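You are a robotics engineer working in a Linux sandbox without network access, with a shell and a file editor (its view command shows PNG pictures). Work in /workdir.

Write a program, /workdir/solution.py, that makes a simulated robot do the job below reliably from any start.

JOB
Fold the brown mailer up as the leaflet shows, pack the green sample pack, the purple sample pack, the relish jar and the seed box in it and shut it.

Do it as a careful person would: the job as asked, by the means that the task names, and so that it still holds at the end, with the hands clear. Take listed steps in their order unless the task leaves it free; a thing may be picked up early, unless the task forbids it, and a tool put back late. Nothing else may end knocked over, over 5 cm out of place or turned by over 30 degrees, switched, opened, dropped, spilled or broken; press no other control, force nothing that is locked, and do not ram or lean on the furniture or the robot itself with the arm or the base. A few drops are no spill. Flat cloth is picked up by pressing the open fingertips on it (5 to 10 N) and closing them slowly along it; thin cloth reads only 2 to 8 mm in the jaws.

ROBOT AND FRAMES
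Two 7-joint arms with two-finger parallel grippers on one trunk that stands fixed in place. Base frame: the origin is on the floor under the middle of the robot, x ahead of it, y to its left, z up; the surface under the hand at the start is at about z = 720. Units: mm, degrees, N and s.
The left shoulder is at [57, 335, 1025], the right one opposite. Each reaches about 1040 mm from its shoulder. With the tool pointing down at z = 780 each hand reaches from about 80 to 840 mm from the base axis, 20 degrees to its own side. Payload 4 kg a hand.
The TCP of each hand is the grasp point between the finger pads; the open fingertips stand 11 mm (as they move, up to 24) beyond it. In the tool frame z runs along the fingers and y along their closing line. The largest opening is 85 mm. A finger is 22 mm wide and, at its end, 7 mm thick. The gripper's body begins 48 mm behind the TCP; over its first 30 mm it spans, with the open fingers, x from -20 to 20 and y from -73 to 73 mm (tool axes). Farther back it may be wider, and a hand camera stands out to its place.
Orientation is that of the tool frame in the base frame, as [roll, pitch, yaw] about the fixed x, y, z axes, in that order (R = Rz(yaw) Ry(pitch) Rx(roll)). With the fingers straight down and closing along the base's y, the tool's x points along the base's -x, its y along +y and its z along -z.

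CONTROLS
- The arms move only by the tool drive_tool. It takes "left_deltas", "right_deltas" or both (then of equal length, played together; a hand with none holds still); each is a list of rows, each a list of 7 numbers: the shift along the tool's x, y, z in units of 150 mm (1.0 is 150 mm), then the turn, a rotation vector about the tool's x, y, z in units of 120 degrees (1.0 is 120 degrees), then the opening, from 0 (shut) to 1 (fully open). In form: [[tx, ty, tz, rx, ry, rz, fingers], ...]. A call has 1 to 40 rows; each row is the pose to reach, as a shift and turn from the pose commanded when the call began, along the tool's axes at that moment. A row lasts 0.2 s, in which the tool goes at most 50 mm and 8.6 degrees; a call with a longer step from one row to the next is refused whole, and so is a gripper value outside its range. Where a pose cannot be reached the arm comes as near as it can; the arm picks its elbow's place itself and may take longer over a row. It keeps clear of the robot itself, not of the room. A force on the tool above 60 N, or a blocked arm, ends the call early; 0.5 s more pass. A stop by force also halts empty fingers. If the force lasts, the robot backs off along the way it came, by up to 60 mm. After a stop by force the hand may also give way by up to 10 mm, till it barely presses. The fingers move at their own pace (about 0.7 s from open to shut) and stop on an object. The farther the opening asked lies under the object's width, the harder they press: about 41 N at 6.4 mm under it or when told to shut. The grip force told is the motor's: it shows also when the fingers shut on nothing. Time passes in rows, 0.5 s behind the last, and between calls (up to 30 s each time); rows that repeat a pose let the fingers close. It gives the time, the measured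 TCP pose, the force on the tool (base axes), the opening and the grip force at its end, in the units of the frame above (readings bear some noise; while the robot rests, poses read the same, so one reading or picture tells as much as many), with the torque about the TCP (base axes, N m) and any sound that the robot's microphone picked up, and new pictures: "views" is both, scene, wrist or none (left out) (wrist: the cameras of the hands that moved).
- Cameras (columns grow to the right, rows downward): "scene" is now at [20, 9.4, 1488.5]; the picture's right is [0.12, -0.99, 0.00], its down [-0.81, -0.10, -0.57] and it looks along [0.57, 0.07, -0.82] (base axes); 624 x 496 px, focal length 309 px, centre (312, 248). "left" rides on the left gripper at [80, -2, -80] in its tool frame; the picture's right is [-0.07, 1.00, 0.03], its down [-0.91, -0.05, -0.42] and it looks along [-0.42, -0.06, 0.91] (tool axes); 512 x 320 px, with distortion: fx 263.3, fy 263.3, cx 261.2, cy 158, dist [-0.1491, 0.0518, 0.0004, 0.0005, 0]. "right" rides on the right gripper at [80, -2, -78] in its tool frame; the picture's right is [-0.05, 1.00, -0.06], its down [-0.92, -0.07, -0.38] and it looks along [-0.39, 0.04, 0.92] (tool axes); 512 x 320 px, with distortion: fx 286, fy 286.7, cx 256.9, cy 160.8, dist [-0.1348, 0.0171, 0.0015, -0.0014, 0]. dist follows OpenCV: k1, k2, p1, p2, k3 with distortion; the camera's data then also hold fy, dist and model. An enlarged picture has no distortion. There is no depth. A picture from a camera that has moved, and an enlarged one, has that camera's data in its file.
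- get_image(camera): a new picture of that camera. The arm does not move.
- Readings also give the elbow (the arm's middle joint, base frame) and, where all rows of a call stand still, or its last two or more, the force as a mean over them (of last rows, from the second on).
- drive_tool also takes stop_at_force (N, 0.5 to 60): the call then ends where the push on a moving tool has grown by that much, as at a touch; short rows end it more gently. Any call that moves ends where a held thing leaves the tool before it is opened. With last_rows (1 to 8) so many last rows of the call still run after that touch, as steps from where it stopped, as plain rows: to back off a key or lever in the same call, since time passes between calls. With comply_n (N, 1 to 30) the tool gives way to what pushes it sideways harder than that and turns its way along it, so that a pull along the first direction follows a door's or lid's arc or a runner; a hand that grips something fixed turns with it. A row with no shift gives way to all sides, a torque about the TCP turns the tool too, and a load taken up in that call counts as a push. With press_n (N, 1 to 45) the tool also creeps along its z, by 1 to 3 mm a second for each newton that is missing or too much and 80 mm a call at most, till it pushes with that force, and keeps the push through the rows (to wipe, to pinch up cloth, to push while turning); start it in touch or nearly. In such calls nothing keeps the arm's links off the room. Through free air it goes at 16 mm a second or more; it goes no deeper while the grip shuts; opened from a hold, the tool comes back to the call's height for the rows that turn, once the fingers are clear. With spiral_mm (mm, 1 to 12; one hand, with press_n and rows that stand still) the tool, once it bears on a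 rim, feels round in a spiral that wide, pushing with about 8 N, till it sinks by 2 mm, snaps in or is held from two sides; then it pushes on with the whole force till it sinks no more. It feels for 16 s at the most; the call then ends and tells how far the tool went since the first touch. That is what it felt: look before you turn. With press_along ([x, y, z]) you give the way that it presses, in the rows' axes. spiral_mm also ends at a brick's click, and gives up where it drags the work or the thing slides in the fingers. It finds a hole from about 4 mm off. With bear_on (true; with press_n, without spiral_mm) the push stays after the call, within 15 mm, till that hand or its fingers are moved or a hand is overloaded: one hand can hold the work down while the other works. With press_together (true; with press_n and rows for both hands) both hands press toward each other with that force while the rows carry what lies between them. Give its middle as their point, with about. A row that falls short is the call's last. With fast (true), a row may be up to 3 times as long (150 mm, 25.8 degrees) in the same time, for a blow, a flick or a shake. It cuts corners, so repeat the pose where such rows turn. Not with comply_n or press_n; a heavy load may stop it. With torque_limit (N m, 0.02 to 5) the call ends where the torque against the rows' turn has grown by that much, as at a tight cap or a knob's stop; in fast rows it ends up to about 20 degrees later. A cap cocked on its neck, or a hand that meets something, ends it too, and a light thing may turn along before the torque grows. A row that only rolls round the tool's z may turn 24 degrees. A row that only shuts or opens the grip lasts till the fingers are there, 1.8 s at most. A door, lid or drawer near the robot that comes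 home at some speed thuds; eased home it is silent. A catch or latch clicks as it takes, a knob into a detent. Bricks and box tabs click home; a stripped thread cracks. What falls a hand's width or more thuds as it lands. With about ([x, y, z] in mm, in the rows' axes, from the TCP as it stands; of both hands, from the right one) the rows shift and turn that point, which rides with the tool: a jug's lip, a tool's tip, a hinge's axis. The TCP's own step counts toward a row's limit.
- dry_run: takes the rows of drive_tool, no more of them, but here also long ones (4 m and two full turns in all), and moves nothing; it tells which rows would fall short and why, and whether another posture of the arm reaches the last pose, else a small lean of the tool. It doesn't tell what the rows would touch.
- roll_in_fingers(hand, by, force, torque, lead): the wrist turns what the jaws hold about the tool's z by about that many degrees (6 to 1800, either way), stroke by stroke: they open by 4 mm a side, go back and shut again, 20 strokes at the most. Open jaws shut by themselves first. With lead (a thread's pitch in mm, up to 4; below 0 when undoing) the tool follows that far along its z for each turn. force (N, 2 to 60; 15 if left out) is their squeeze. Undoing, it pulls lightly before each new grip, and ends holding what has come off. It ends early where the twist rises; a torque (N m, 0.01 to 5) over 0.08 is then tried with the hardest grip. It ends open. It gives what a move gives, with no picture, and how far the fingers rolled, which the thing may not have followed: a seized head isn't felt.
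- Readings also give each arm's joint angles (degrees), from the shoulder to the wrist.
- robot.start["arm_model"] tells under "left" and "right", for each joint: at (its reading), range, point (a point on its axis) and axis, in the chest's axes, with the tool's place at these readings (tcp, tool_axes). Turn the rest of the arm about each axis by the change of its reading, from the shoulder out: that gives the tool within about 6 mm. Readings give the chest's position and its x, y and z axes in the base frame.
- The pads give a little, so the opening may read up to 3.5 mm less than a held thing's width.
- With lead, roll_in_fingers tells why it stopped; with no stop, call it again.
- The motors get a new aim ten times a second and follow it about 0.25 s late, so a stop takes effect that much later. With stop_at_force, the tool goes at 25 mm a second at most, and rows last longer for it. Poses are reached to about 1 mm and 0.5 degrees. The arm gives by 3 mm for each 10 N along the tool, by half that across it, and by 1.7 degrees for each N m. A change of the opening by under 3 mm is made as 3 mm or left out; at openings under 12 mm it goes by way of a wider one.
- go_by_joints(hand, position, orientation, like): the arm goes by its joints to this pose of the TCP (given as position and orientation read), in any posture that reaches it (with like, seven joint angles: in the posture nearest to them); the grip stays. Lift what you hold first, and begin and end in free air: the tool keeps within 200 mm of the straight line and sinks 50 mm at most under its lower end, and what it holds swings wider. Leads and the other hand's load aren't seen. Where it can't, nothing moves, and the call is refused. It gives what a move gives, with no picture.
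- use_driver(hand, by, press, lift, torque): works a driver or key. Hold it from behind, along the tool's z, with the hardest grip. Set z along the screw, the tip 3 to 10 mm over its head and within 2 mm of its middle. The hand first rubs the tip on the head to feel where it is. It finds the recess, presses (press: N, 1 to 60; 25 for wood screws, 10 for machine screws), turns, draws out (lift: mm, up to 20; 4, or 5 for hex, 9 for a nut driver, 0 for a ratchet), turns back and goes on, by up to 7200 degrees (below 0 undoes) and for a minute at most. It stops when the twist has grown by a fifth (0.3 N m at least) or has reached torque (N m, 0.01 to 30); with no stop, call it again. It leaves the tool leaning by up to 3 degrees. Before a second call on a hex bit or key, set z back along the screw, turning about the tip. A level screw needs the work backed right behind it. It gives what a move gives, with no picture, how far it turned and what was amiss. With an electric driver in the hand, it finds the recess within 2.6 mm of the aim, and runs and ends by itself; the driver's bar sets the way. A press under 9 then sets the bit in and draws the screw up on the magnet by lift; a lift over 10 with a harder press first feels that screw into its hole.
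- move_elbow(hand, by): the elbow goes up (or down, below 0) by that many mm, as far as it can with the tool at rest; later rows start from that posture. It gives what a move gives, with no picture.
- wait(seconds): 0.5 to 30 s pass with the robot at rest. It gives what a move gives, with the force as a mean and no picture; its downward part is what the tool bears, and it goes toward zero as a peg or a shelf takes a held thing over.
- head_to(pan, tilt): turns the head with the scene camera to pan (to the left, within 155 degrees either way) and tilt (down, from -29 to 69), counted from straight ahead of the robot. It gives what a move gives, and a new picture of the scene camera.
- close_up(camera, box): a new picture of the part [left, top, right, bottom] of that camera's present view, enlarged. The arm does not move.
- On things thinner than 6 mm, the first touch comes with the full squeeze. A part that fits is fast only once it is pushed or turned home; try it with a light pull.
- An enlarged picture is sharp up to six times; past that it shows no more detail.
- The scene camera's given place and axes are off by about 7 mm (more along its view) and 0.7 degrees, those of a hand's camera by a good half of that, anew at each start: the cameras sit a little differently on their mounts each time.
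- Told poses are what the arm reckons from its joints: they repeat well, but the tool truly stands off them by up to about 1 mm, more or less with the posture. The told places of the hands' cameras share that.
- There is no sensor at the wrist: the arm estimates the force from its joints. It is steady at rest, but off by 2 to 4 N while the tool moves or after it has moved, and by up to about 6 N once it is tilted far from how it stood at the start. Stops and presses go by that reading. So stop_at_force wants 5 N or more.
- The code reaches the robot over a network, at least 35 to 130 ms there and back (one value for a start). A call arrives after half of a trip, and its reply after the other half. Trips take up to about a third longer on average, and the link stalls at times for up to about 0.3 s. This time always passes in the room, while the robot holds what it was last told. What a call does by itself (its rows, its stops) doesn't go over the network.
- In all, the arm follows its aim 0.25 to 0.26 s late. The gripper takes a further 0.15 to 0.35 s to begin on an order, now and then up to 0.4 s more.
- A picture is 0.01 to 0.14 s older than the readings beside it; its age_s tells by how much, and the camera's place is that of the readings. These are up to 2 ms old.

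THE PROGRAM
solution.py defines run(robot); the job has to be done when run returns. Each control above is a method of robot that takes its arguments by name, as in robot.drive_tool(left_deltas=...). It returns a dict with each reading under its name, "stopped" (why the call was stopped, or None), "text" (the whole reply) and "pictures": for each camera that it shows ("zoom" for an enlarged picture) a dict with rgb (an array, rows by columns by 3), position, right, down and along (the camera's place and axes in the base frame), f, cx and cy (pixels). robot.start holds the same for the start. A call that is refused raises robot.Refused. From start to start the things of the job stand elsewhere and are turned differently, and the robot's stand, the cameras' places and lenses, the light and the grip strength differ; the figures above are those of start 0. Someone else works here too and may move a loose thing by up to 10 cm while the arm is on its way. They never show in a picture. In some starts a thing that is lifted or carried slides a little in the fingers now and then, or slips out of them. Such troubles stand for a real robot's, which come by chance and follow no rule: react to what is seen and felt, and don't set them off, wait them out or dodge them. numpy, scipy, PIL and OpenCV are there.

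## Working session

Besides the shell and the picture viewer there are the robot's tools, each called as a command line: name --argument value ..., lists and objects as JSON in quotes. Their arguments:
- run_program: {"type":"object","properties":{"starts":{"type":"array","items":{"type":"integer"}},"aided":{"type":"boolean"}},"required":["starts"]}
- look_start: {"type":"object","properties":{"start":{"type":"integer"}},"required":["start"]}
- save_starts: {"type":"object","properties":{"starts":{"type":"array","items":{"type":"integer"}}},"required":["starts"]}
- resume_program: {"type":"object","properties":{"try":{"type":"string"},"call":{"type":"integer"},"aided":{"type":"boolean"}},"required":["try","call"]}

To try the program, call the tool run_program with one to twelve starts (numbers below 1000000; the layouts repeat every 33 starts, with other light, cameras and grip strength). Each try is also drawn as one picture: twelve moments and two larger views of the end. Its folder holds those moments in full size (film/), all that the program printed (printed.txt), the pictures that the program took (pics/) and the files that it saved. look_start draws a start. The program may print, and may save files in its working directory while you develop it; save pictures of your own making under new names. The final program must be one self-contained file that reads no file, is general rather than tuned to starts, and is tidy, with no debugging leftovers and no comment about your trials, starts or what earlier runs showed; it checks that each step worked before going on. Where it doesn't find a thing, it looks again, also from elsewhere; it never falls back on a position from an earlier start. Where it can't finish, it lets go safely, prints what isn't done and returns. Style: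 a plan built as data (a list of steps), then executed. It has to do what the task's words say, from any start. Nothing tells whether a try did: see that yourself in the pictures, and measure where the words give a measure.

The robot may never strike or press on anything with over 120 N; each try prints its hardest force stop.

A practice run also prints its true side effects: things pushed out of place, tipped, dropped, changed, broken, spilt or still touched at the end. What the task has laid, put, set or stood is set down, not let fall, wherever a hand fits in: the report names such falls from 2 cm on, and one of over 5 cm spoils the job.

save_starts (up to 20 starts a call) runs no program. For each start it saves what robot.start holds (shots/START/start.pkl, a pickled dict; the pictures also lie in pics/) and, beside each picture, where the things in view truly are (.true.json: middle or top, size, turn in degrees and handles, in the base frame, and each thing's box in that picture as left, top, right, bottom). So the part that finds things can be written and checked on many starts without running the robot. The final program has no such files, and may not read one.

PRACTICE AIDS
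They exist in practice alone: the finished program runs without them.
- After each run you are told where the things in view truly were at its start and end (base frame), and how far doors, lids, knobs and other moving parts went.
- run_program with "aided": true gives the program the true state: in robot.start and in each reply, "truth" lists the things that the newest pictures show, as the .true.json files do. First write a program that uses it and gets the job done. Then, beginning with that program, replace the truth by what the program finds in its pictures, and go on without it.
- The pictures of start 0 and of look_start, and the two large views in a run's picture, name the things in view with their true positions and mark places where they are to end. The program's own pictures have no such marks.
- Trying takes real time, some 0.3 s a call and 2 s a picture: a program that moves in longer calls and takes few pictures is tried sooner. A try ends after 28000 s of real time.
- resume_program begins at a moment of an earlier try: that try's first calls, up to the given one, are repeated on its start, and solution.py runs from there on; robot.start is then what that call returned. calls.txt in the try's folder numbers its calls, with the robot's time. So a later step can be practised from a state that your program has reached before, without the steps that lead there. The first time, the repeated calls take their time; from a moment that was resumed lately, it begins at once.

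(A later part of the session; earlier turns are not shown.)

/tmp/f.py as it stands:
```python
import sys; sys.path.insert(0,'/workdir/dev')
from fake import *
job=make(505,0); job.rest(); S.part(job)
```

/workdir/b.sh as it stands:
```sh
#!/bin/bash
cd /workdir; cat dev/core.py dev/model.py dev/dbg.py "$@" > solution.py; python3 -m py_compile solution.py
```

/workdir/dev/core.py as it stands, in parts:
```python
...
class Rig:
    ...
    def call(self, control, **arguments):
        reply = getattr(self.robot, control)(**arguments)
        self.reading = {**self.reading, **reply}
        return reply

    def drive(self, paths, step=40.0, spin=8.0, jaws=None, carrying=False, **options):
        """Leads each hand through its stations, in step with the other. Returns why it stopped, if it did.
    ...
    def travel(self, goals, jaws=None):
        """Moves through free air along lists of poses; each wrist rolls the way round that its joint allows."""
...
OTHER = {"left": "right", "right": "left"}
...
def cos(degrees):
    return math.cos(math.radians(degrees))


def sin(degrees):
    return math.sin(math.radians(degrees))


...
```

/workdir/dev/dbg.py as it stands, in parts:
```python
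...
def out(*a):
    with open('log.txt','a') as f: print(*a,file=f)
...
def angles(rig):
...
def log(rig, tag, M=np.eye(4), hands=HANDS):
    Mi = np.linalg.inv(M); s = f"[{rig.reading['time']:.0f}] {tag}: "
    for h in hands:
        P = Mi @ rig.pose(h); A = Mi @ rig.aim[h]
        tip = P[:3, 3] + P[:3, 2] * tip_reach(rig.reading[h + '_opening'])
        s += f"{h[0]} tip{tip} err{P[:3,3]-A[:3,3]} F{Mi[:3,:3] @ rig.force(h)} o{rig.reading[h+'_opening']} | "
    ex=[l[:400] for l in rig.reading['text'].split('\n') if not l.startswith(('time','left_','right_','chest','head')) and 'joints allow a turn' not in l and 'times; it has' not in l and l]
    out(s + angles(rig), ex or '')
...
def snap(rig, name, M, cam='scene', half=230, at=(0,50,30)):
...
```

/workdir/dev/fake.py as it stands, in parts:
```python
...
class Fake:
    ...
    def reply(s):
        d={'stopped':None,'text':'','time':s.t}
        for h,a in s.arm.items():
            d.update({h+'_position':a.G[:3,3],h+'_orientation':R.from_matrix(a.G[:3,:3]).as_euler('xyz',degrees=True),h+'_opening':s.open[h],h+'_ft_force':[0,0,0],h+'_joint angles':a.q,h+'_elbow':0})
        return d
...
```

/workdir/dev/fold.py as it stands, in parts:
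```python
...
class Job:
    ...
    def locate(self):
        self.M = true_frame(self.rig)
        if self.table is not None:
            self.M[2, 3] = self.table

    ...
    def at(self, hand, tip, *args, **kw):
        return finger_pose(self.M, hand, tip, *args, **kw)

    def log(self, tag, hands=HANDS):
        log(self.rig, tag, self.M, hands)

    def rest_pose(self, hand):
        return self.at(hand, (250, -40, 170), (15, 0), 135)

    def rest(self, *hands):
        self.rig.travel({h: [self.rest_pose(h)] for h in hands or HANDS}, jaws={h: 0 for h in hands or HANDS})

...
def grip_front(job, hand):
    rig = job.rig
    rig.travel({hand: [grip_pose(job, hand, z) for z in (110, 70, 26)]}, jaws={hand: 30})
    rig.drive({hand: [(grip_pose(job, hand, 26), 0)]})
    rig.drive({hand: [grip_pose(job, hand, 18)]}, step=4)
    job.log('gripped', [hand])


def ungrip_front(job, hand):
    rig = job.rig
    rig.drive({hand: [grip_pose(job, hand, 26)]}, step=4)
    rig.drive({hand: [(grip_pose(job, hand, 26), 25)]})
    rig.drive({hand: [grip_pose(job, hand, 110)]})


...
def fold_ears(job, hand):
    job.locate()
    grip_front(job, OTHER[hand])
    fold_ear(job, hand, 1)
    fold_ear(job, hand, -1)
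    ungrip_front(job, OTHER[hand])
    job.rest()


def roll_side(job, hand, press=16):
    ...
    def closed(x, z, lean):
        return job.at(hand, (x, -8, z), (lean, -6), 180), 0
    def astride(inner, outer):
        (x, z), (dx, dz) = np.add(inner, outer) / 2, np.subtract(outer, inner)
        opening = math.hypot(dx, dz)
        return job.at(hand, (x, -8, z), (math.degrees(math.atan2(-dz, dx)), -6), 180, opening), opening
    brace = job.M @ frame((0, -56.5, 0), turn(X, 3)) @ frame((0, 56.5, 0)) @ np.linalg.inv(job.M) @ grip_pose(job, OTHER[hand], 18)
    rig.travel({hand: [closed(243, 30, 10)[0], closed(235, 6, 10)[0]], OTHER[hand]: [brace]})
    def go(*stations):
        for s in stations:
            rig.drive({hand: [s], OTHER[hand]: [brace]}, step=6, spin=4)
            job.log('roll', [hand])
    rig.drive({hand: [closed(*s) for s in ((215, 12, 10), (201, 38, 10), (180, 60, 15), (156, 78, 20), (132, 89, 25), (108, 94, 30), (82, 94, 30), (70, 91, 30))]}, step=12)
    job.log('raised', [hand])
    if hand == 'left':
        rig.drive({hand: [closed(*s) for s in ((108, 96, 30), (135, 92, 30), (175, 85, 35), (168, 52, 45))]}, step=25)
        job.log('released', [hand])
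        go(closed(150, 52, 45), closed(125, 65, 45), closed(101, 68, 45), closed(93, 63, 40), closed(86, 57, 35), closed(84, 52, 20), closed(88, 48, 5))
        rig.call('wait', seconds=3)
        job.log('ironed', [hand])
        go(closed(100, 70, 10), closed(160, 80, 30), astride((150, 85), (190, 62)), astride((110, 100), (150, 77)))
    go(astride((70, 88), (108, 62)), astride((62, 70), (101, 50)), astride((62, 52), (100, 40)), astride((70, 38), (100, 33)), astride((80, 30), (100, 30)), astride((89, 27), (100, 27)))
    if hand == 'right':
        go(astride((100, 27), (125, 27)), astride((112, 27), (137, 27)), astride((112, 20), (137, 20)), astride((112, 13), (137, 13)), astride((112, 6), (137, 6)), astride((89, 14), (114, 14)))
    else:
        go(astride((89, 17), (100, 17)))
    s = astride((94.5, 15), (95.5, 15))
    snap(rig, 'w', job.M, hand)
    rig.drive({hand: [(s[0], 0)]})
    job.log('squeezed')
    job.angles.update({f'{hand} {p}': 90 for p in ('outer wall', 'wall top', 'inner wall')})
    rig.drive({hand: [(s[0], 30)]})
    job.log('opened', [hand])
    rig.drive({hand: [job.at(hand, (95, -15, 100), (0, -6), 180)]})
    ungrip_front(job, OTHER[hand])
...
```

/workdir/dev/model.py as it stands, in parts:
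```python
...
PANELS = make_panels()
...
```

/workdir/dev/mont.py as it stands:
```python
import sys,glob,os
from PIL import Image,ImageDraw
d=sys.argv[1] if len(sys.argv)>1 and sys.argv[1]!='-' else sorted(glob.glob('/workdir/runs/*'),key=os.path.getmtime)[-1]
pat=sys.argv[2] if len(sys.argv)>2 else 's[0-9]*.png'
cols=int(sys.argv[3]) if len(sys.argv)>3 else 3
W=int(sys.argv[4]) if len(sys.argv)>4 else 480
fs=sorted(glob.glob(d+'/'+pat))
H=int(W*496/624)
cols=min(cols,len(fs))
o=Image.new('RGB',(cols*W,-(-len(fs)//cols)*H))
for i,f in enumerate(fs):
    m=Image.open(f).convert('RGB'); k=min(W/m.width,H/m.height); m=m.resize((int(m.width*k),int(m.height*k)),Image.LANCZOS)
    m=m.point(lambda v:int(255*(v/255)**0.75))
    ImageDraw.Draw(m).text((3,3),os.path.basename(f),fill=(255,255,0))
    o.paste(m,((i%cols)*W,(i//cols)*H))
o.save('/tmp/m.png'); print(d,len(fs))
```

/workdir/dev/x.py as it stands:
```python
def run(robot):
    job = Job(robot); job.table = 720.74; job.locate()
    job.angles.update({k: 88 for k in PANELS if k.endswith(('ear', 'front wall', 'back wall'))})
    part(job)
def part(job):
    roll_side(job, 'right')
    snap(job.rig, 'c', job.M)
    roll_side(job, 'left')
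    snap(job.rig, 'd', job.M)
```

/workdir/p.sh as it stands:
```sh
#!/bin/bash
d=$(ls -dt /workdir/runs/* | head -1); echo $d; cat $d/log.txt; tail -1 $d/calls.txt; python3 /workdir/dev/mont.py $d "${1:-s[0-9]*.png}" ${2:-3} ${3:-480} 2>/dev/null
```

View /tmp/m.png

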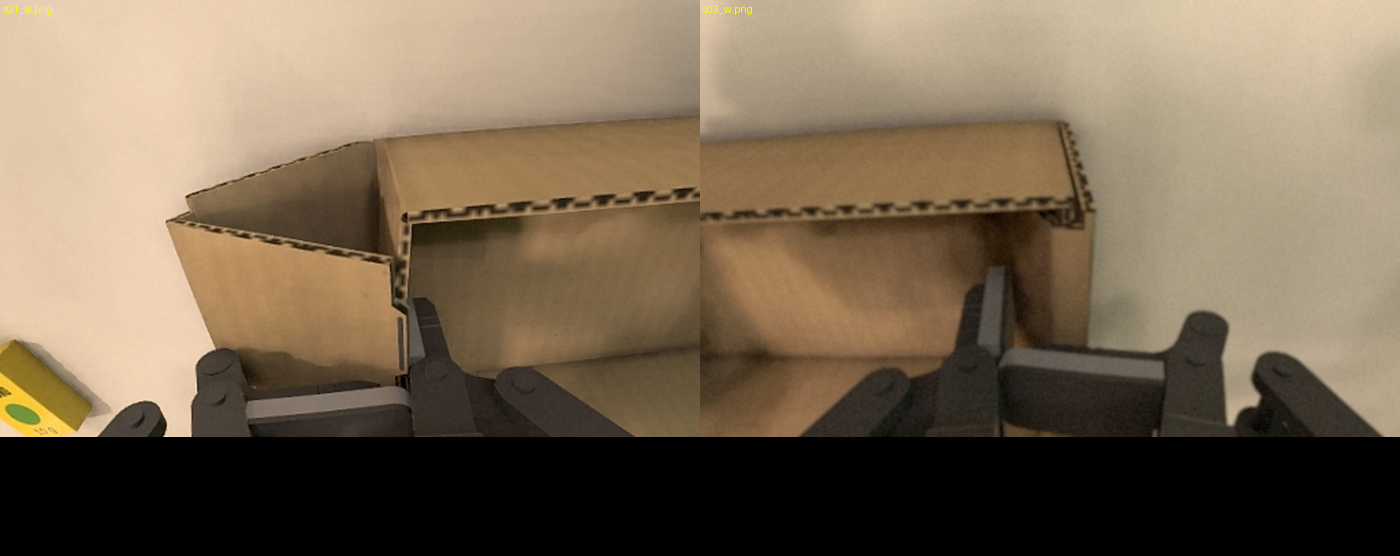

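```bash
cd /workdir && python3 - <<'E'
s=open('dev/fold.py').read()
old=s[s.index("    if hand == 'left':\n        rig.drive({hand: [closed(*s) for s in ((108, 96, 30)"):s.index("    s = astride((94.5, 15), (95.5, 15))")]
new='''    rig.drive({hand: [closed(*s) for s in ((108, 96, 30), (135, 92, 30), (175, 85, 35), (168, 52, 45), (150, 52, 45), (125, 65, 45), (103, 68, 45))]}, step=25)
    go(closed(93, 63, 40), closed(88, 57, 35), closed(89, 52, 15))
    rig.call('wait', seconds=2)
    job.log('ironed', [hand])
    rig.drive({hand: [closed(100, 70, 15), closed(160, 85, 35), astride((131, 109), (170, 70))]}, step=25)
    go(astride((91, 69), (130, 30)), astride((76, 78), (113, 36)), astride((66, 80), (100, 37)), astride((59, 62), (100, 37)), astride((64, 42), (100, 35)),
       astride((74, 31), (100, 31)), astride((82, 27), (100, 27)), astride((89, 24), (100, 24)))
'''
s=s.replace(old,new).replace("astride((94.5, 15), (95.5, 15))","astride((94.5, 20), (95.5, 20))")
open('dev/fold.py','w').write(s)
s=open('dev/dbg.py').read()
s=s.replace("o{rig.reading[h+'_opening']} | ","o{rig.reading[h+'_opening']}/{rig.reading[h+'_finger_force']:.0f}N | ")
open('dev/dbg.py','w').write(s)
E
./b.sh dev/fold.py dev/x.py
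```

```text
(no output)
```

resume_program --try "runs/024_start2" --call 87 --aided true

```text
start 2: the program ran to its end; ended at 370 s after 73 calls; force stops 0; side effects: none; picture: runs/028_start2/film.png
truly, at the start (base frame, mm): brown mailer middle [462.0, -13.0, 722.0], turned -110.0 degrees; sample pack middle [705.0, -333.0, 738.0], turned -49.0 degrees; brown mailer inside top [466.0, -14.0, 723.0], turned -110.0 degrees; sample pack middle [737.0, 140.0, 738.0], turned -112.0 degrees; relish jar middle [702.0, 282.0, 738.0], turned -94.0 degrees; seed box middle [558.0, -293.0, 729.0], turned 107.0 degrees; brown mailer left inner wall middle [527.0, 168.0, 722.0], turned to 0.0 degrees (shut 90.0, open 0.0); brown mailer left wall top middle [516.0, 138.0, 722.0], turned to 0.0 degrees (shut 90.0, open 0.0); brown mailer left outer wall middle [505.0, 107.0, 722.0], turned to -0.0 degrees (shut 90.0, open 0.0); brown mailer left back ear middle [582.0, 72.0, 722.0], turned to 0.0 degrees (shut 90.0, open 0.0); brown mailer left front ear middle [423.0, 128.0, 722.0], turned to -0.0 degrees (shut 90.0, open 0.0); brown mailer left lid wing middle [659.0, 32.0, 722.0], turned to 0.0 degrees (shut 90.0, open 0.0); brown mailer right back ear middle [501.0, -154.0, 722.0], turned to 0.0 degrees (shut 90.0, open 0.0); brown mailer right lid wing middle [586.0, -172.0, 722.0], turned to 0.0 degrees (shut 90.0, open 0.0); brown mailer back wall middle [543.0, -42.0, 722.0], turned to -0.0 degrees (shut 90.0, open 0.0); brown mailer front wall middle [382.0, 16.0, 722.0], turned to 0.0 degrees (shut 90.0, open 0.0)
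truly, at the end (base frame, mm): brown mailer middle [506.0, 0.0, 722.0], turned -90.0 degrees; sample pack middle [705.0, -333.0, 738.0], turned -49.0 degrees; brown mailer inside top [510.0, 0.0, 723.0], turned -90.0 degrees; sample pack middle [737.0, 140.0, 738.0], turned -112.0 degrees; relish jar middle [702.0, 282.0, 738.0], turned -94.0 degrees; seed box middle [558.0, -293.0, 729.0], turned 107.0 degrees; brown mailer right wall top middle [505.0, -135.0, 770.0], turned to 48.8 degrees (shut 90.0, open 0.0); brown mailer right lid wing middle [572.0, -109.0, 835.0], turned to -0.7 degrees (shut 90.0, open 0.0); brown mailer right inner wall middle [505.0, -109.0, 786.0], turned to 55.0 degrees (shut 90.0, open 0.0); brown mailer left lid wing middle [573.0, 108.0, 835.0], turned to 1.2 degrees (shut 90.0, open 0.0); brown mailer left wall top middle [506.0, 95.0, 781.0], turned to 75.9 degrees (shut 90.0, open 0.0); brown mailer right outer wall middle [505.0, -117.0, 744.0], turned to 50.1 degrees (shut 90.0, open 0.0); brown mailer left front ear middle [474.0, 96.0, 750.0], turned to 89.5 degrees (shut 90.0, open 0.0); brown mailer right front ear middle [473.0, -95.0, 750.0], turned to 89.2 degrees (shut 90.0, open 0.0); brown mailer left outer wall middle [506.0, 99.0, 751.0], turned to 89.7 degrees (shut 90.0, open 0.0); brown mailer left inner wall middle [506.0, 92.0, 753.0], turned to 103.2 degrees (shut 90.0, open 0.0)
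truly, parts that move: brown mailer left inner wall turns from 90 (shut) to 0 (open) degrees: 0 at the start, 0 to 108.6 on the way, 103.2 at the end; brown mailer left wall top turns from 90 (shut) to 0 (open) degrees: 0 at the start, 0 to 80.9 on the way, 75.9 at the end; brown mailer left outer wall turns from 90 (shut) to 0 (open) degrees: -0 at the start, -0.1 to 92.1 on the way, 89.7 at the end; brown mailer left back ear turns from 90 (shut) to 0 (open) degrees: 0 at the start, 0 to 108.3 on the way, 89.5 at the end; brown mailer left front ear turns from 90 (shut) to 0 (open) degrees: -0 at the start, -0 to 136.4 on the way, 89.5 at the end; brown mailer left lid wing turns from 90 (shut) to 0 (open) degrees: 0 at the start, 0 to 14.6 on the way, 1.2 at the end; brown mailer right back ear turns from 90 (shut) to 0 (open) degrees: 0 at the start, 0 to 113.6 on the way, 82.6 at the end; brown mailer right lid wing turns from 90 (shut) to 0 (open) degrees: 0 at the start, -0.7 to 10.3 on the way, -0.7 at the end
```

```bash
cd /workdir && ./p.sh "s[0-9]*.png" 2 480 | cut -c1-260
```

```text
/workdir/runs/028_start2
[248] gripped: l tip[-42.4 -56.1  25.4] err[-0.3  0.4  7.5] F[-0.7 -3.6 17.5] o2.9/29N | M505,1,722 y-90 t0 LbE=82 LfE=89 RfE=89 bW=75 fW=90 lid=1 
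[252] seat: r tip[112.3  46.2 118.8] err[0.4 1.1 0.7] F[-1.2  3.   2.3] o0.0/27N | M505,0,724 y-90 t2 RbE=82 RlidWg=10 bW=92 fW=92 lid=10 
[254] seated: M505,0,722 y-90 t0 RlidWg=1 bW=89 fW=90 lid=1 
[259] push: l tip[-40.3 -55.   25.3] err[-9.4  1.5  7.3] F[-14.3  -2.2  19.9] o2.9/29N | r tip[233.  -27.6   0.3] err[16.6  1.4  2.8] F[24.7 -1.4  9.4] o0.0/28N | M506,-1,722 y-90 t0  
[264] lifted: r tip[195.5 -27.2  54.6] err[3.4 1.7 8.2] F[ 8.1 -1.9 18.5] o0.0/27N | M507,-1,722 y-90 t0 RiW=69 
[265] pried: M507,-2,722 y-90 t0 RWt=1 RiW=32 
[272] raised: r tip[68.5 -7.4 91.8] err[-1.5  0.5  0.8] F[0.3 0.2 1.1] o0.0/28N | RWt=8 RbE=89 RiW=52 RoW=87 fW=87 
[276] roll: r tip[95.5 -5.7 68. ] err[2.5 2.3 5. ] F[ 7.2 -1.7  9.7] o0.0/24N | M508,1,722 y-90 t0 RWt=15 RbE=105 RfE=117 RiW=39 RoW=92 fW=86 
[277] roll: r tip[89.8 -4.9 65.4] err[1.9 2.8 8.3] F[ 7.   1.7 14.1] o0.0/27N | M509,2,722 y-90 t0 RWt=54 RbE=114 RfE=122 RiW=33 fW=85 
[278] roll: r tip[88.8 -4.6 62.7] err[-0.1  3.1 10.6] F[ 3.   1.7 19.4] o0.0/28N | RWt=80 RbE=104 RfE=116 RiW=21 fW=86 
[281] ironed: r tip[88.8 -4.7 62.6] err[ 0.   3.  10.5] F[ 2.9  1.7 19.1] o0.0/28N | RWt=81 RbE=102 RiW=20 RoW=91 
[286] roll: r tip[109.2  -7.1  50.2] err[-1.3  0.8  0.6] F[-2.   2.1 -0.4] o55.7/1N | M508,1,722 y-90 t0 RWt=62 RbE=83 RfE=89 RiW=44 RoW=56 
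[287] roll: r tip[93.8 -7.1 57.4] err[-0.7  1.   0.4] F[ 0.9  0.4 -0.4] o56.0/1N | M508,0,722 y-90 t0 RWt=51 RbE=86 RiW=38 RoW=71 
[288] roll: r tip[82.8 -7.2 59.1] err[-0.4  0.7  0.4] F[ 1.   1.  -0.9] o56.0/0N | RWt=44 RbE=89 RfE=90 RiW=33 RoW=90 
[290] roll: r tip[79.7 -6.8 49.8] err[0.3 1.2 0.5] F[ 1.7  1.2 -0.9] o46.7/2N | M508,1,722 y-90 t0 RWt=56 RbE=90 RiW=39 
[292] roll: r tip[82.3 -6.9 40.4] err[0.2 1.1 1.9] F[ 2.2 -1.7  4.1] o36.5/2N | RWt=73 RiW=51 
[293] roll: r tip[87.1 -6.7 33.7] err[0.1 1.2 2.6] F[ 2.  -0.1  5.6] o26.9/2N | RWt=84 RiW=62 
[294] roll: r tip[91.3 -7.3 28.2] err[0.3 0.6 1.2] F[ 1.3 -1.4  4.4] o19.5/7N | RWt=90 RbE=89 RfE=89 RiW=72 RoW=89 
[296] roll: r tip[92.2 -7.1 28.3] err[-1.9  0.8  4.2] F[-1.2 -1.2  8.9] o17.9/24N | RWt=87 RiW=78 
[297] squeezed: l tip[-41.9 -54.9  24.4] err[0.  2.3 6.3] F[-1.   0.9 11.8] o2.9/30N | r tip[92.3 -7.  28.3] err[-2.4  0.9  8.5] F[-0.8 -2.7 16.6] o17.9/24N | RWt=86 RiW=79 
[299] opened: r tip[92.3 -7.4 29. ] err[-2.2  0.6  8.6] F[-3.8 -0.7  1.1] o30.7/1N | M508,0,722 y-90 t0 RWt=69 RiW=86 RoW=88 
[304] side: M504,0,722 y-90 t0 RWt=49 RbE=83 RiW=55 RoW=51 fW=89 
[311] gripped: r tip[ 40.4 -55.   26.5] err[-1.5  1.4  8.5] F[ 1.2 -1.4 16.2] o2.9/29N | M506,1,722 y-90 t0 bW=84 fW=90 
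[316] seat: l tip[-112.7   46.5  118.2] err[-0.7  1.3  0.2] F[2.7 4.9 0.1] o0.0/27N | M504,3,725 y-89 t3 LlidWg=15 RlidWg=-1 RoW=50 bW=92 fW=92 lid=6 
[317] seated: M506,2,722 y-90 t0 LlidWg=1 bW=89 fW=90 lid=1 
[322] push: l tip[-233.2  -28.2   -0.1] err[-16.7   0.8   2.4] F[-24.1   0.6   8.1] o0.0/27N | r tip[ 38.8 -54.2  26.3] err[8.1 2.2 8.3] F[17.8 -4.4 21.2] o3.2/29N | M507,3,722 y-90 t0 bW=88 
[327] lifted: l tip[-196.7  -27.7   53. ] err[-4.4  1.2  6.6] F[-7.6 -1.7 14.5] o0.0/28N | LiW=69 
[328] pried: M508,4,722 y-90 t0 LWt=1 LiW=34 LoW=0 
[335] raised: l tip[-69.8  -8.3  91. ] err[ 0.3 -0.4  0.1] F[-0.8  1.9 -0.1] o0.0/24N | LWt=9 LbE=88 LiW=61 LoW=82 fW=86 
[339] roll: l tip[-96.2  -6.5  67.6] err[-3.2  1.5  4.6] F[-7.5  0.6 10.7] o0.0/27N | M509,0,722 y-91 t0 LWt=13 LbE=101 LfE=114 LiW=40 LoW=91 
[340] roll: l tip[-90.6  -6.7  64.2] err[-2.6  1.2  7.1] F[-6.4  0.1 16.2] o0.0/27N | LWt=62 LbE=108 LfE=136 LiW=36 LoW=92 
[342] roll: l tip[-89.7  -6.3  62. ] err[-0.6  1.5 10. ] F[-6.9  0.5 20.1] o0.0/27N | LWt=80 LbE=107 LiW=17 
[344] ironed: l tip[-89.7  -6.3  61.9] err[-0.6  1.5  9.9] F[-6.3  0.7 19.8] o0.0/27N | LWt=81 LfE=135 LiW=16 
[349] roll: l tip[-110.5   -9.1   49. ] err[ 0.1 -1.  -0.5] F[0.3 1.6 1.6] o55.7/0N | M509,0,722 y-90 t0 LWt=60 LbE=82 LfE=89 LiW=47 LoW=56 
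[350] roll: l tip[-94.5  -8.4  56.4] err[ 0.  -0.4 -0.5] F[ 1.4  4.7 -0.1] o55.7/0N | LWt=51 LbE=85 LiW=41 LoW=69 
[351] roll: l tip[-83.7  -8.7  58. ] err[-0.5 -0.6 -0.6] F[-0.6  2.7  0.1] o55.7/1N | LWt=44 LbE=89 LiW=35 LoW=88 
[353] roll: l tip[-80.   -8.5  48.9] err[-0.5 -0.5 -0.6] F[-0.2  1.9 -0.6] o48.0/0N | LWt=55 LiW=42 LoW=89 
[356] roll: l tip[-82.8  -8.9  38.1] err[-0.7 -0.8 -0.2] F[-2.1  1.4 -0.5] o34.9/2N | LWt=71 LbE=90 LfE=90 LiW=58 LoW=90 
[357] roll: l tip[-87.3  -8.2  31.5] err[-0.2 -0.2  0.5] F[ 1.1 -0.4  3.4] o25.9/1N | LWt=81 LiW=70 
[358] roll: l tip[-93.2  -8.8  28. ] err[-2.2 -0.8  1.1] F[-3.4 -3.4  4.2] o14.1/16N | M509,1,722 y-90 t0 LWt=71 LiW=100 
[360] roll: l tip[-94.8  -8.6  25.4] err[-0.3 -0.6  1.4] F[-0.6 -0.8  4.4] o10.9/13N | LWt=69 LiW=109 
[361] squeezed: l tip[-95.8  -8.4  22.7] err[-0.6 -0.4  3. ] F[-2.6 -1.4  9.1] o9.6/34N | r tip[ 40.7 -53.7  25.8] err[-1.   3.5  7.7] F[ 1.1  0.4 13.6] o2.9/29N | LWt=76 LiW=105 
[363] opened: l tip[-95.6  -8.7  23.5] err[-0.5 -0.7  3.1] F[ 1.6 -0.6  0.9] o30.1/0N | LiW=103 
[368] side: M506,0,722 y-90 t0 fW=90 
160 370.4 s close_up
/workdir/runs/028_start2 4
```

View /tmp/m.png

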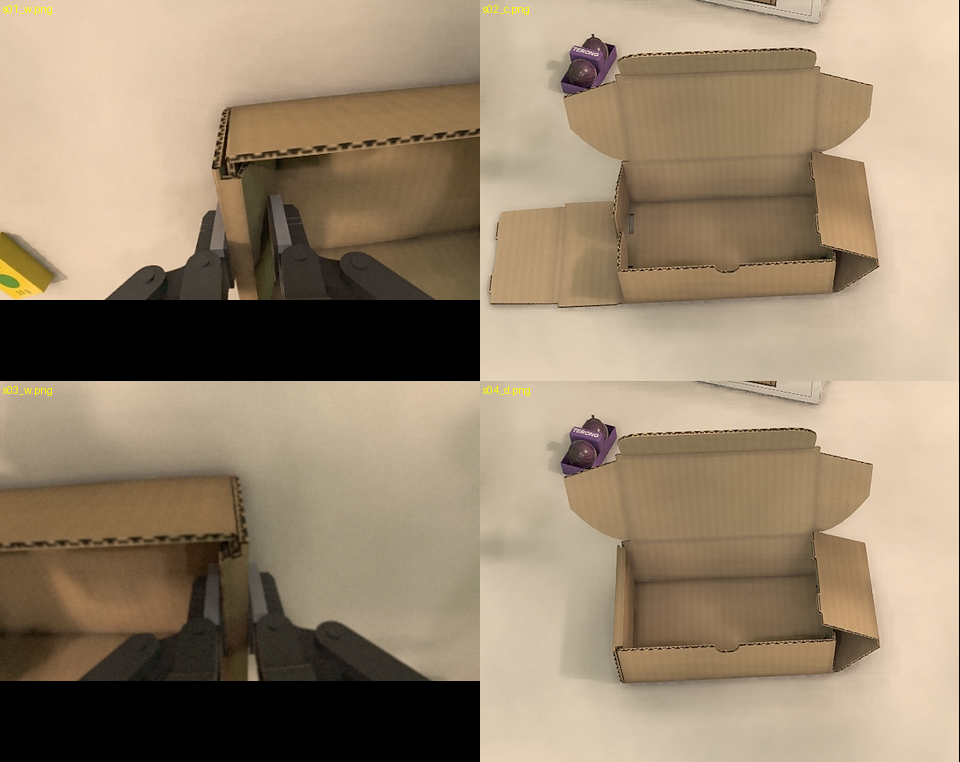

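```bash
cd /workdir && python3 - <<'E'
s=open('dev/fold.py').read()
old=s[s.index("    go(astride((91, 69), (130, 30))"):s.index("    ungrip_front(job, OTHER[hand])\n    job.log('side', [])")]
new='''    rig.drive({hand: [astride((89, 75), (130, 30)), astride((73, 84), (113, 34)), astride((62, 86), (100, 35)), astride((54, 64), (100, 35))]}, step=12)
    go(astride((57, 42), (100, 32)), astride((63, 29), (100, 28)), astride((75, 27), (100, 27)), astride((83, 27), (100, 27)), astride((89, 27), (100, 27)))
    def shut(z):
        return job.at(hand, (94.8, -8, z), (0, -6), 180, 10), 0
    go(shut(27), shut(20), shut(13), shut(6))
    job.angles.update({f'{hand} {p}': 90 for p in ('outer wall', 'wall top', 'inner wall')})
    go(shut(15), (shut(15)[0], 30))
    rig.drive({hand: [job.at(hand, (95, -15, 75), (0, -6), 180)]})
    job.log('off', [hand])
    go(closed(95, 72, 0), closed(95, 60, 0), closed(95, 53, 0), closed(95, 44, 0), closed(95, 70, 0))
    rig.drive({hand: [job.at(hand, (95, -15, 100), (0, -6), 180)]})
'''
s=s.replace(old,new)
s=s.replace("    go(closed(93, 63, 40), closed(88, 57, 35), closed(89, 52, 15))\n","    rig.drive({hand: [closed(93, 63, 40), closed(88, 57, 35), closed(89, 52, 15)]}, step=4, spin=4)\n")
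open('dev/fold.py','w').write(s)
s=open('dev/core.py').read()
s=s.replace("        self.reading = {**self.reading, **reply}\n","        self.reading = {**self.reading, **reply}\n        [out(f\"[{reply['time']:.0f}] SOUND\", l) for l in reply['text'].split('\\n') if re.search('sound|click|thud|crack', l)]\n")
open('dev/core.py','w').write(s)
E
./b.sh dev/fold.py dev/x.py
```

```text
(no output)
```

resume_program --try "runs/024_start2" --call 87 --aided true

```text
start 2: the program ran to its end; ended at 392 s after 84 calls; force stops 0; side effects: none; picture: runs/029_start2/film.png
truly, at the start (base frame, mm): brown mailer middle [462.0, -13.0, 722.0], turned -110.0 degrees; sample pack middle [705.0, -333.0, 738.0], turned -49.0 degrees; brown mailer inside top [466.0, -14.0, 723.0], turned -110.0 degrees; sample pack middle [737.0, 140.0, 738.0], turned -112.0 degrees; relish jar middle [702.0, 282.0, 738.0], turned -94.0 degrees; seed box middle [558.0, -293.0, 729.0], turned 107.0 degrees; brown mailer left inner wall middle [527.0, 168.0, 722.0], turned to 0.0 degrees (shut 90.0, open 0.0); brown mailer left wall top middle [516.0, 138.0, 722.0], turned to 0.0 degrees (shut 90.0, open 0.0); brown mailer left outer wall middle [505.0, 107.0, 722.0], turned to -0.0 degrees (shut 90.0, open 0.0); brown mailer left back ear middle [582.0, 72.0, 722.0], turned to 0.0 degrees (shut 90.0, open 0.0); brown mailer left front ear middle [423.0, 128.0, 722.0], turned to -0.0 degrees (shut 90.0, open 0.0); brown mailer left lid wing middle [659.0, 32.0, 722.0], turned to 0.0 degrees (shut 90.0, open 0.0); brown mailer right back ear middle [501.0, -154.0, 722.0], turned to 0.0 degrees (shut 90.0, open 0.0); brown mailer right lid wing middle [586.0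, -172.0, 722.0], turned to 0.0 degrees (shut 90.0, open 0.0); brown mailer back wall middle [543.0, -42.0, 722.0], turned to -0.0 degrees (shut 90.0, open 0.0); brown mailer front wall middle [382.0, 16.0, 722.0], turned to 0.0 degrees (shut 90.0, open 0.0)
truly, at the end (base frame, mm): brown mailer middle [505.0, 1.0, 722.0], turned -90.0 degrees; sample pack middle [705.0, -333.0, 738.0], turned -49.0 degrees; brown mailer inside top [509.0, 1.0, 723.0], turned -90.0 degrees; sample pack middle [737.0, 140.0, 738.0], turned -112.0 degrees; relish jar middle [702.0, 282.0, 738.0], turned -94.0 degrees; seed box middle [558.0, -293.0, 729.0], turned 107.0 degrees; brown mailer right lid wing middle [562.0, -108.0, 836.0], turned to 1.1 degrees (shut 90.0, open 0.0); brown mailer left lid wing middle [562.0, 109.0, 836.0], turned to 0.8 degrees (shut 90.0, open 0.0); brown mailer right wall top middle [505.0, -94.0, 780.0], turned to 92.7 degrees (shut 90.0, open 0.0); brown mailer left wall top middle [506.0, 96.0, 780.0], turned to 92.8 degrees (shut 90.0, open 0.0); brown mailer right outer wall middle [505.0, -98.0, 751.0], turned to 89.5 degrees (shut 90.0, open 0.0); brown mailer left front ear middle [474.0, 96.0, 750.0], turned to 89.5 degrees (shut 90.0, open 0.0); brown mailer left outer wall middle [506.0, 99.0, 751.0], turned to 89.5 degrees (shut 90.0, open 0.0); brown mailer right inner wall middle [505.0, -91.0, 751.0], turned to 86.5 degrees (shut 90.0, open 0.0); brown mailer left inner wall middle [506.0, 92.0, 751.0], turned to 86.5 degrees (shut 90.0, open 0.0); brown mailer left back ear middle [537.0, 96.0, 750.0], turned to 89.5 degrees (shut 90.0, open 0.0)
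truly, parts that move: brown mailer left inner wall turns from 90 (shut) to 0 (open) degrees: 0 at the start, 0 to 109.3 on the way, 86.5 at the end; brown mailer left wall top turns from 90 (shut) to 0 (open) degrees: 0 at the start, 0 to 94 on the way, 92.8 at the end; brown mailer left outer wall turns from 90 (shut) to 0 (open) degrees: -0 at the start, -0.1 to 91 on the way, 89.5 at the end; brown mailer left back ear turns from 90 (shut) to 0 (open) degrees: 0 at the start, 0 to 106.9 on the way, 89.5 at the end; brown mailer left front ear turns from 90 (shut) to 0 (open) degrees: -0 at the start, -0 to 107.8 on the way, 89.5 at the end; brown mailer left lid wing turns from 90 (shut) to 0 (open) degrees: 0 at the start, 0 to 12.7 on the way, 0.8 at the end; brown mailer right back ear turns from 90 (shut) to 0 (open) degrees: 0 at the start, 0 to 104.1 on the way, 89.5 at the end; brown mailer right lid wing turns from 90 (shut) to 0 (open) degrees: 0 at the start, 0 to 10.3 on the way, 1.1 at the end
```

```bash
cd /workdir && ./p.sh "s[0-9]*.png" 2 480 | grep -v -E "gripped|seat|push|lifted|pried" | cut -c1-260
```

```text
/workdir/runs/029_start2
[273] raised: r tip[69.1 -6.9 91.3] err[-0.9  0.9  0.3] F[ 0.6 -1.1  1.3] o0.0/27N | RWt=8 RbE=89 RiW=51 RoW=88 fW=86 
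[282] ironed: r tip[88.6 -4.6 62.4] err[-0.2  3.3 10.3] F[ 4.3 -0.2 19.3] o0.0/27N | M509,3,722 y-90 t0 RWt=80 RbE=103 RfE=116 RiW=21 RoW=92 
[289] roll: r tip[78.2 -6.7 38.4] err[-0.4  1.3  1.4] F[3.2 1.5 2.5] o44.2/3N | M508,1,722 y-90 t0 RWt=70 RbE=90 RfE=90 RiW=49 RoW=90 
STOP 291.2 stopped in row 3 (right hand): the held thing left the tool; the commanded pose is now the measured one
[292] roll: r tip[81.3 -7.2 30. ] err[-0.2  0.8  1.4] F[ 0.2 -0.   3.3] o37.1/2N | RWt=80 RiW=57 
[293] roll: r tip[89.1 -7.9 27.2] err[1.5 0.1 0.3] F[ 1.7 -2.1  2.6] o22.7/3N | RWt=89 RiW=69 
[295] roll: r tip[91.9 -8.2 27.4] err[ 0.5 -0.2  0.3] F[ 0.9 -0.9  2.3] o18.9/8N | RWt=87 RbE=89 RfE=89 RiW=78 RoW=89 
[296] roll: r tip[94.7 -8.  28.4] err[0.1 0.1 1.4] F[-0.6  0.5  2.6] o12.2/8N | RWt=70 RbE=90 RfE=90 RiW=106 RoW=90 
[298] roll: r tip[95.8 -8.  28.4] err[0.9 0.  1.4] F[ 1.  -0.4  4.8] o9.3/26N | RWt=69 RiW=111 
[299] roll: r tip[95.9 -8.  28.4] err[0.9 0.  8.4] F[ 3.6 -3.2 16.9] o9.3/25N |  
[300] SOUND heard: click, click
[300] roll: r tip[95.8 -8.  27.1] err[ 0.8 -0.1 14.1] F[ 5.7 -5.9 29.5] o9.6/26N | RWt=80 RiW=100 ['heard: click, click']
[301] roll: r tip[95.6 -6.9 22.8] err[ 0.6  0.8 16.8] F[ 5.7 -6.9 33.6] o9.6/27N | RWt=81 
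[302] roll: r tip[95.6 -6.8 22.4] err[0.7 0.9 7.4] F[ 2.5 -2.6 16.9] o9.6/26N |  
[303] roll: r tip[96.  -6.1 22.9] err[1.1 1.7 7.2] F[-1.8 -0.6  1. ] o30.4/0N | RWt=80 RiW=99 fW=87 
[304] off: r tip[ 95.  -15.2  76.2] err[-0.1 -0.2  0.8] F[-1.4 -1.2 -0.5] o30.4/0N |  
[305] roll: r tip[95.4 -7.9 71.3] err[ 0.3 -0.  -0.7] F[-1.5 -0.9  1.1] o0.0/24N |  
[306] roll: r tip[94.6 -7.3 62.7] err[-0.5  0.6  2.7] F[0.1 0.2 7. ] o0.0/24N |  
[307] roll: r tip[94.1 -7.3 62.1] err[-1.   0.6  9.1] F[ 1.3 -2.3 17.8] o0.0/24N | RWt=85 RiW=95 
[308] roll: r tip[93.9 -7.4 61. ] err[-1.2  0.5 17. ] F[ 4.9 -5.4 33.1] o0.0/24N | RWt=94 RiW=86 
[310] roll: r tip[94.9 -8.1 70.1] err[-0.2 -0.2  0.1] F[-1.3 -0.1  0. ] o0.0/24N | RWt=93 
[315] side: M505,1,722 y-90 t0 fW=89 tuck=31 
[348] raised: l tip[-70.1  -7.7  91. ] err[-0.   0.2  0.1] F[-0.3  1.8  2.5] o0.0/28N | M507,3,724 y-90 t2 LWt=7 LiW=50 LoW=89 fW=89 
[357] ironed: l tip[-90.5  -4.4  62.1] err[-1.5  3.4 10. ] F[-6.7  2.2 22.2] o0.0/24N | M508,-1,722 y-91 t0 LWt=82 LbE=107 LfE=107 LiW=28 LoW=91 fW=87 
[364] roll: l tip[-78.4  -7.9  36.6] err[-0.   0.1 -0.1] F[ 0.3 -0.1  1.8] o41.6/1N | M508,0,723 y-90 t1 LWt=73 LbE=90 LfE=90 LiW=50 LoW=90 fW=88 
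[365] roll: l tip[-81.5  -7.5  28.9] err[-0.1  0.6  0.4] F[0. 0. 1.] o37.1/1N | LWt=80 LbE=89 LfE=89 LiW=59 LoW=89 
[367] roll: l tip[-87.5  -8.1  26.6] err[-0.1 -0.1 -0.4] F[0.7 1.8 1. ] o25.0/2N | M508,1,723 y-90 t1 LWt=91 LbE=90 LiW=65 
[369] roll: l tip[-90.7  -7.8  27.1] err[0.6 0.2 0. ] F[1.5 0.5 0.3] o19.2/9N | LWt=90 LbE=89 LiW=74 
[370] roll: l tip[-93.1  -7.8  27.7] err[1.2 0.2 0.7] F[ 3.2 -1.5  2.4] o14.7/15N | LWt=75 LbE=90 LiW=95 
[371] roll: l tip[-95.9  -7.6  27.3] err[-1.1  0.4  0.3] F[ 1.1 -1.3  2.3] o9.3/34N | M508,1,722 y-90 t0 LWt=71 LfE=90 LiW=109 LoW=90 fW=87 
[372] roll: l tip[-95.8  -7.6  27.2] err[-0.9  0.5  7.2] F[-1.6 -3.6 16.1] o9.3/34N |  
[373] roll: l tip[-95.7  -7.5  27. ] err[-0.7  0.5 14. ] F[-4.9 -7.3 30. ] o9.3/34N |  
[374] SOUND heard: click, click
[374] roll: l tip[-95.6  -6.9  25. ] err[-0.6  0.8 19. ] F[-6.2 -9.6 39.5] o9.6/34N | LWt=80 LiW=100 ['heard: click, click']
[375] roll: l tip[-95.6  -6.9  25. ] err[-0.6  0.8 10. ] F[-3.3 -6.2 22.1] o9.6/34N | LWt=81 
[377] roll: l tip[-95.7  -6.4  25.9] err[-0.7  1.3 10.2] F[ 1.3  1.  -1. ] o30.4/0N | M508,1,724 y-90 t2 LiW=99 fW=89 
[378] off: l tip[-94.5 -15.4  74.5] err[ 0.4 -0.3 -0.9] F[ 0.4  0.8 -1.1] o30.4/0N |  
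[380] roll: l tip[-94.7  -7.6  71.5] err[ 0.3  0.5 -0.5] F[ 1.1 -0.5  0.7] o0.0/25N | M508,2,724 y-90 t2  
[381] roll: l tip[-93.7  -6.   62.6] err[1.2 1.9 2.6] F[0.1 2.7 6. ] o0.0/24N | M508,2,723 y-90 t1 fW=88 
[382] roll: l tip[-92.6  -5.2  61.6] err[2.3 2.7 8.6] F[ 0.9  1.1 16.9] o0.0/24N | M508,2,722 y-90 t0 LiW=98 fW=87 
[383] roll: l tip[-92.4  -5.2  60.2] err[ 2.5  2.7 16.2] F[-1.3 -1.9 29.6] o0.0/24N | LWt=94 LiW=86 
[384] roll: l tip[-94.2  -8.1  69.6] err[ 0.7 -0.  -0.4] F[ 1.2 -0.8 -2.3] o0.0/25N | M508,2,724 y-90 t2 LWt=93 fW=89 
[390] side: M505,1,722 y-90 t0 fW=90 
171 391.5 s close_up
/workdir/runs/029_start2 2
```

```bash
cd /workdir && cat > dev/lid.py <<'E'


LID_HINGE = np.array([56.5, 59.5])


def on_lid(lid, height, depth=0.0):
    """(y, z) of the point this far up the lid and this far in front of its middle plane."""
    return LID_HINGE + height * np.array([-sin(lid), cos(lid)]) - depth * np.array([cos(lid), sin(lid)])


def on_tuck(lid, tuck, radius, proud=1.5):
    return on_lid(lid, 109.7 + radius * cos(tuck) + proud * sin(tuck), radius * sin(tuck) - proud * cos(tuck))


def fold_wing(job, hand, top=178):
    rig = job.rig
    def P(angle, radius=38, z=120):
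        u = np.array([cos(angle), -sin(angle), 0])
        n = np.array([-sin(angle), -cos(angle), 0])
        return job.at(hand, np.array([87, 56.5, z]) + radius * u - 1.5 * n, (45, np.interp(angle, (40, 150), (0, -30))), 175, push=n)
    rig.travel({hand: [job.at(hand, (190, 30, 130), (45, 0), 175), job.at(hand, (180, 90, 120), (45, 0), 175), P(-25, 44)]}, jaws={hand: 0})
    for a, b in ((-5, 50), (50, 110), (110, 150), (150, top)):
        rig.drive({hand: [P(a) for a in np.linspace(a, b, 6)]}, step=10)
        job.log(f'wing {b}', [hand])
    job.angles[f"{hand} lid wing"] = 88
    rig.drive({hand: [P(a) for a in np.linspace(top, 60, 8)] + [job.at(hand, (190, 10, 130), (45, 0), 175)]}, step=15)
    job.log('wing', [])


def fold_tuck(job, hand, top=158):
    rig = job.rig
    def P(tuck, rise=0):
        if tuck <= 90:
            y, z = on_tuck(0, tuck, 51.3)
        else:
            y, z = on_tuck(0, tuck, 40.3) - (11, 0)
        return job.at(hand, (25, y, z + rise), (15, 0), 180)
    rig.travel({hand: [job.at(hand, (170, 0, 250), (20, 0), 175), P(31, 30), P(31, 6)]}, jaws={hand: 0})
    for a, b in ((31, 60), (60, 90), (90, 125), (125, top)):
        rig.drive({hand: [P(a) for a in np.linspace(a, b, 6)]}, step=10)
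        job.log(f'tuck {b}', [hand])
    rig.call('wait', seconds=6)
    job.log('held', [hand])
    job.angles["tuck flap"] = 88
    rig.drive({hand: [P(a) for a in np.linspace(top, 60, 8)] + [P(60, 30)]}, step=15)
    job.log('tuck', [])


def shut_lid(job, hand):
    rig, other = job.rig, OTHER[hand]
    job.locate()
    def P(lid, lean, opening, offset=(0, 0)):
        y, z = on_lid(lid, 80, -1.5) + offset + opening / 2 * np.array([-cos(lean), sin(lean)])
        return job.at(hand, (15, y, z), (8, lean), 90, opening), opening
    def hold(z):
        return job.at(other, (97, 0, z), (30, 0), 180, push=-Z)
    rig.travel({other: [hold(110), hold(70)], hand: [P(0, 0, 75, (6, 110))[0], P(0, 0, 75, (6, 50))[0]]}, jaws={hand: 75, other: 0})
    rig.drive({other: [hold(50)], hand: [P(0, 0, 75, (6, 0))]}, step=8)
    job.log('ready')
    for s in (P(0, 0, 72), P(15, 0, 72), P(30, -5, 72), P(45, -10, 72), P(50, -15, 50), P(52, -20, 35), P(60, -28, 35), P(69, -33, 36), P(72, -28, 55), P(80, -22, 55),
              P(88, -15, 55), P(92, -15, 55), P(96, -15, 55), P(100, -15, 55)):
        rig.drive({hand: [s], other: [hold(50)]}, step=6, spin=4)
        job.log('shut', [hand])
    snap(rig, 'shut', job.M)
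    for s in (P(90, -15, 55), P(80, -15, 55), P(60, -15, 70), P(60, -15, 70, (0, 90))):
        rig.drive({hand: [s], other: [hold(50)]}, step=6, spin=4)
        job.log('leave', [hand])
    rig.drive({other: [hold(110)]})
    job.rest()
E
cat > dev/x.py <<'E'
def run(robot):
    job = Job(robot); job.table = 720.74; job.locate()
    part(job)
def part(job):
    job.angles.update({k: 90 for k in PANELS if k.endswith(('ear', 'wall', 'top'))}); job.angles['tuck flap'] = 31
    grip_front(job, 'right'); fold_wing(job, 'left'); ungrip_front(job, 'right'); job.rest()
    job.locate()
    grip_front(job, 'left'); fold_wing(job, 'right'); fold_tuck(job, 'right')
    job.rig.travel({'right': [job.at('right', (170, 0, 250), (20, 0), 175), job.rest_pose('right')]})
    ungrip_front(job, 'left'); job.rest()
    snap(job.rig, 'a', job.M)
    shut_lid(job, 'right')
    snap(job.rig, 'b', job.M)
E
./b.sh dev/fold.py dev/lid.py dev/x.py; python3 /tmp/f.py | cut -c1-220
```

```text
4s grip_front:475<part:652 n1 rT:fW=0@0 rB:fW=0@0
5s grip_front:476<part:652 n2 rT:fW=0@0 rB:fW=0@0
10s fold_wing:600<part:652 n7 lT:LlidWg=0@2
16s fold_wing:600<part:652 n6 lB:tuck=2@5 lT:lid=1@5
19s fold_wing:603<part:652 n14 lT:lid=1@0 lB:tuck=2@0 lT:LlidWg=0@1 lB:LlidWg=0@0
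20s ungrip_front:482<part:652 n2 rT:fW=0@0 rB:fW=0@0
26s grip_front:474<part:654 n8 lB:LlidWg=3@7
26s grip_front:475<part:654 n1 lT:fW=0@0 lB:fW=0@0 lB:LlidWg=3@0
27s grip_front:476<part:654 n2 lT:fW=0@0 lB:fW=0@0 lB:LlidWg=5@0
32s fold_wing:600<part:654 n7 rT:RlidWg=0@2
38s fold_wing:600<part:654 n6 rB:tuck=2@5 rT:lid=1@5
41s fold_wing:603<part:654 n14 rT:lid=1@0 rB:tuck=2@0 rT:RlidWg=0@1 rB:RlidWg=0@0
45s fold_tuck:617<part:654 n6 rT:tuck=0@0
48s fold_tuck:617<part:654 n6 rB:tuck=0@5
50s fold_tuck:617<part:654 n6 rB:tuck=0@1
59s fold_tuck:622<part:654 n10 rT:tuck=0@0 rB:tuck=0@0
62s ungrip_front:482<part:656 n2 lT:fW=0@0 lB:fW=0@0 lB:LlidWg=3@1
62s ungrip_front:483<part:656 n1 lB:LlidWg=3@0
64s ungrip_front:484<part:656 n3 lB:LlidWg=3@0 lB:tuck=0@1
67s shut_lid:634<part:658 n8 lT:LlidWg=0@5 lB:LlidWg=1@7
69s shut_lid:635<part:658 n7 lB:tuck=5@1 lB:LlidWg=0@3 lT:LWt=0@4 lT:LoW=0@4 lT:LiW=0@5
70s shut_lid:639<part:658 n1 lB:LlidWg=0@0 lT:LoW=0@0 lT:LWt=0@0 lT:LiW=0@0 rT:lid=0@0 rT:tuck=1@0
71s shut_lid:639<part:658 n4 lB:LlidWg=0@0 lT:LoW=0@0 lT:LWt=0@0 lT:LiW=0@0 rT:lid=0@0 rT:tuck=0@0 rB:tuck=4@3 rB:lid=6@3
72s shut_lid:639<part:658 n4 lB:LlidWg=0@0 lT:LoW=0@0 lT:LWt=0@0 lT:LiW=0@0 rT:tuck=0@0 rB:tuck=0@1
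74s shut_lid:639<part:658 n4 lB:LlidWg=0@0 lT:LoW=0@0 lT:LWt=0@0 lT:LiW=0@0 rB:tuck=0@0
75s shut_lid:639<part:658 n2 lB:LlidWg=0@0 lT:LoW=0@0 lT:LWt=0@0 lT:LiW=0@0 rB:tuck=0@0
76s shut_lid:639<part:658 n2 lB:LlidWg=0@0 lT:LoW=0@0 lT:LWt=0@0 lT:LiW=0@0 rB:tuck=0@0
77s shut_lid:639<part:658 n3 lB:LlidWg=0@0 lT:LoW=0@0 lT:LWt=0@0 lT:LiW=0@0 rB:tuck=2@0
78s shut_lid:639<part:658 n3 lB:LlidWg=0@0 lT:LoW=0@0 lT:LWt=0@0 lT:LiW=0@0
79s shut_lid:639<part:658 n2 lB:LlidWg=0@0 lT:LoW=0@0 lT:LWt=0@0 lT:LiW=0@0
80s shut_lid:639<part:658 n2 lB:LlidWg=0@0 lT:LoW=0@0 lT:LWt=0@0 lT:LiW=0@0
81s shut_lid:639<part:658 n2 lB:LlidWg=0@0 lT:LoW=0@0 lT:LWt=0@0 lT:LiW=0@0
81s shut_lid:639<part:658 n1 lB:LlidWg=0@0 lT:LoW=0@0 lT:LWt=0@0 lT:LiW=0@0
82s shut_lid:639<part:658 n1 lB:LlidWg=0@0 lT:LoW=0@0 lT:LWt=0@0 lT:LiW=0@0
83s shut_lid:639<part:658 n1 lB:LlidWg=0@0 lT:LoW=0@0 lT:LWt=0@0 lT:LiW=0@0
84s shut_lid:643<part:658 n3 lB:LlidWg=0@0 lT:LoW=0@0 lT:LWt=0@0 lT:LiW=0@0
85s shut_lid:643<part:658 n3 lB:LlidWg=0@0 lT:LoW=0@0 lT:LWt=0@0 lT:LiW=0@0
86s shut_lid:643<part:658 n4 lB:LlidWg=0@0 lT:LoW=0@0 lT:LWt=0@0 lT:LiW=0@0 rB:tuck=6@3
90s shut_lid:643<part:658 n15 lB:LlidWg=0@0 lT:LoW=0@0 lT:LWt=0@0 lT:LiW=0@0 rB:tuck=1@2
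91s shut_lid:645<part:658 n2 lT:LlidWg=0@1 lB:LlidWg=3@0
```

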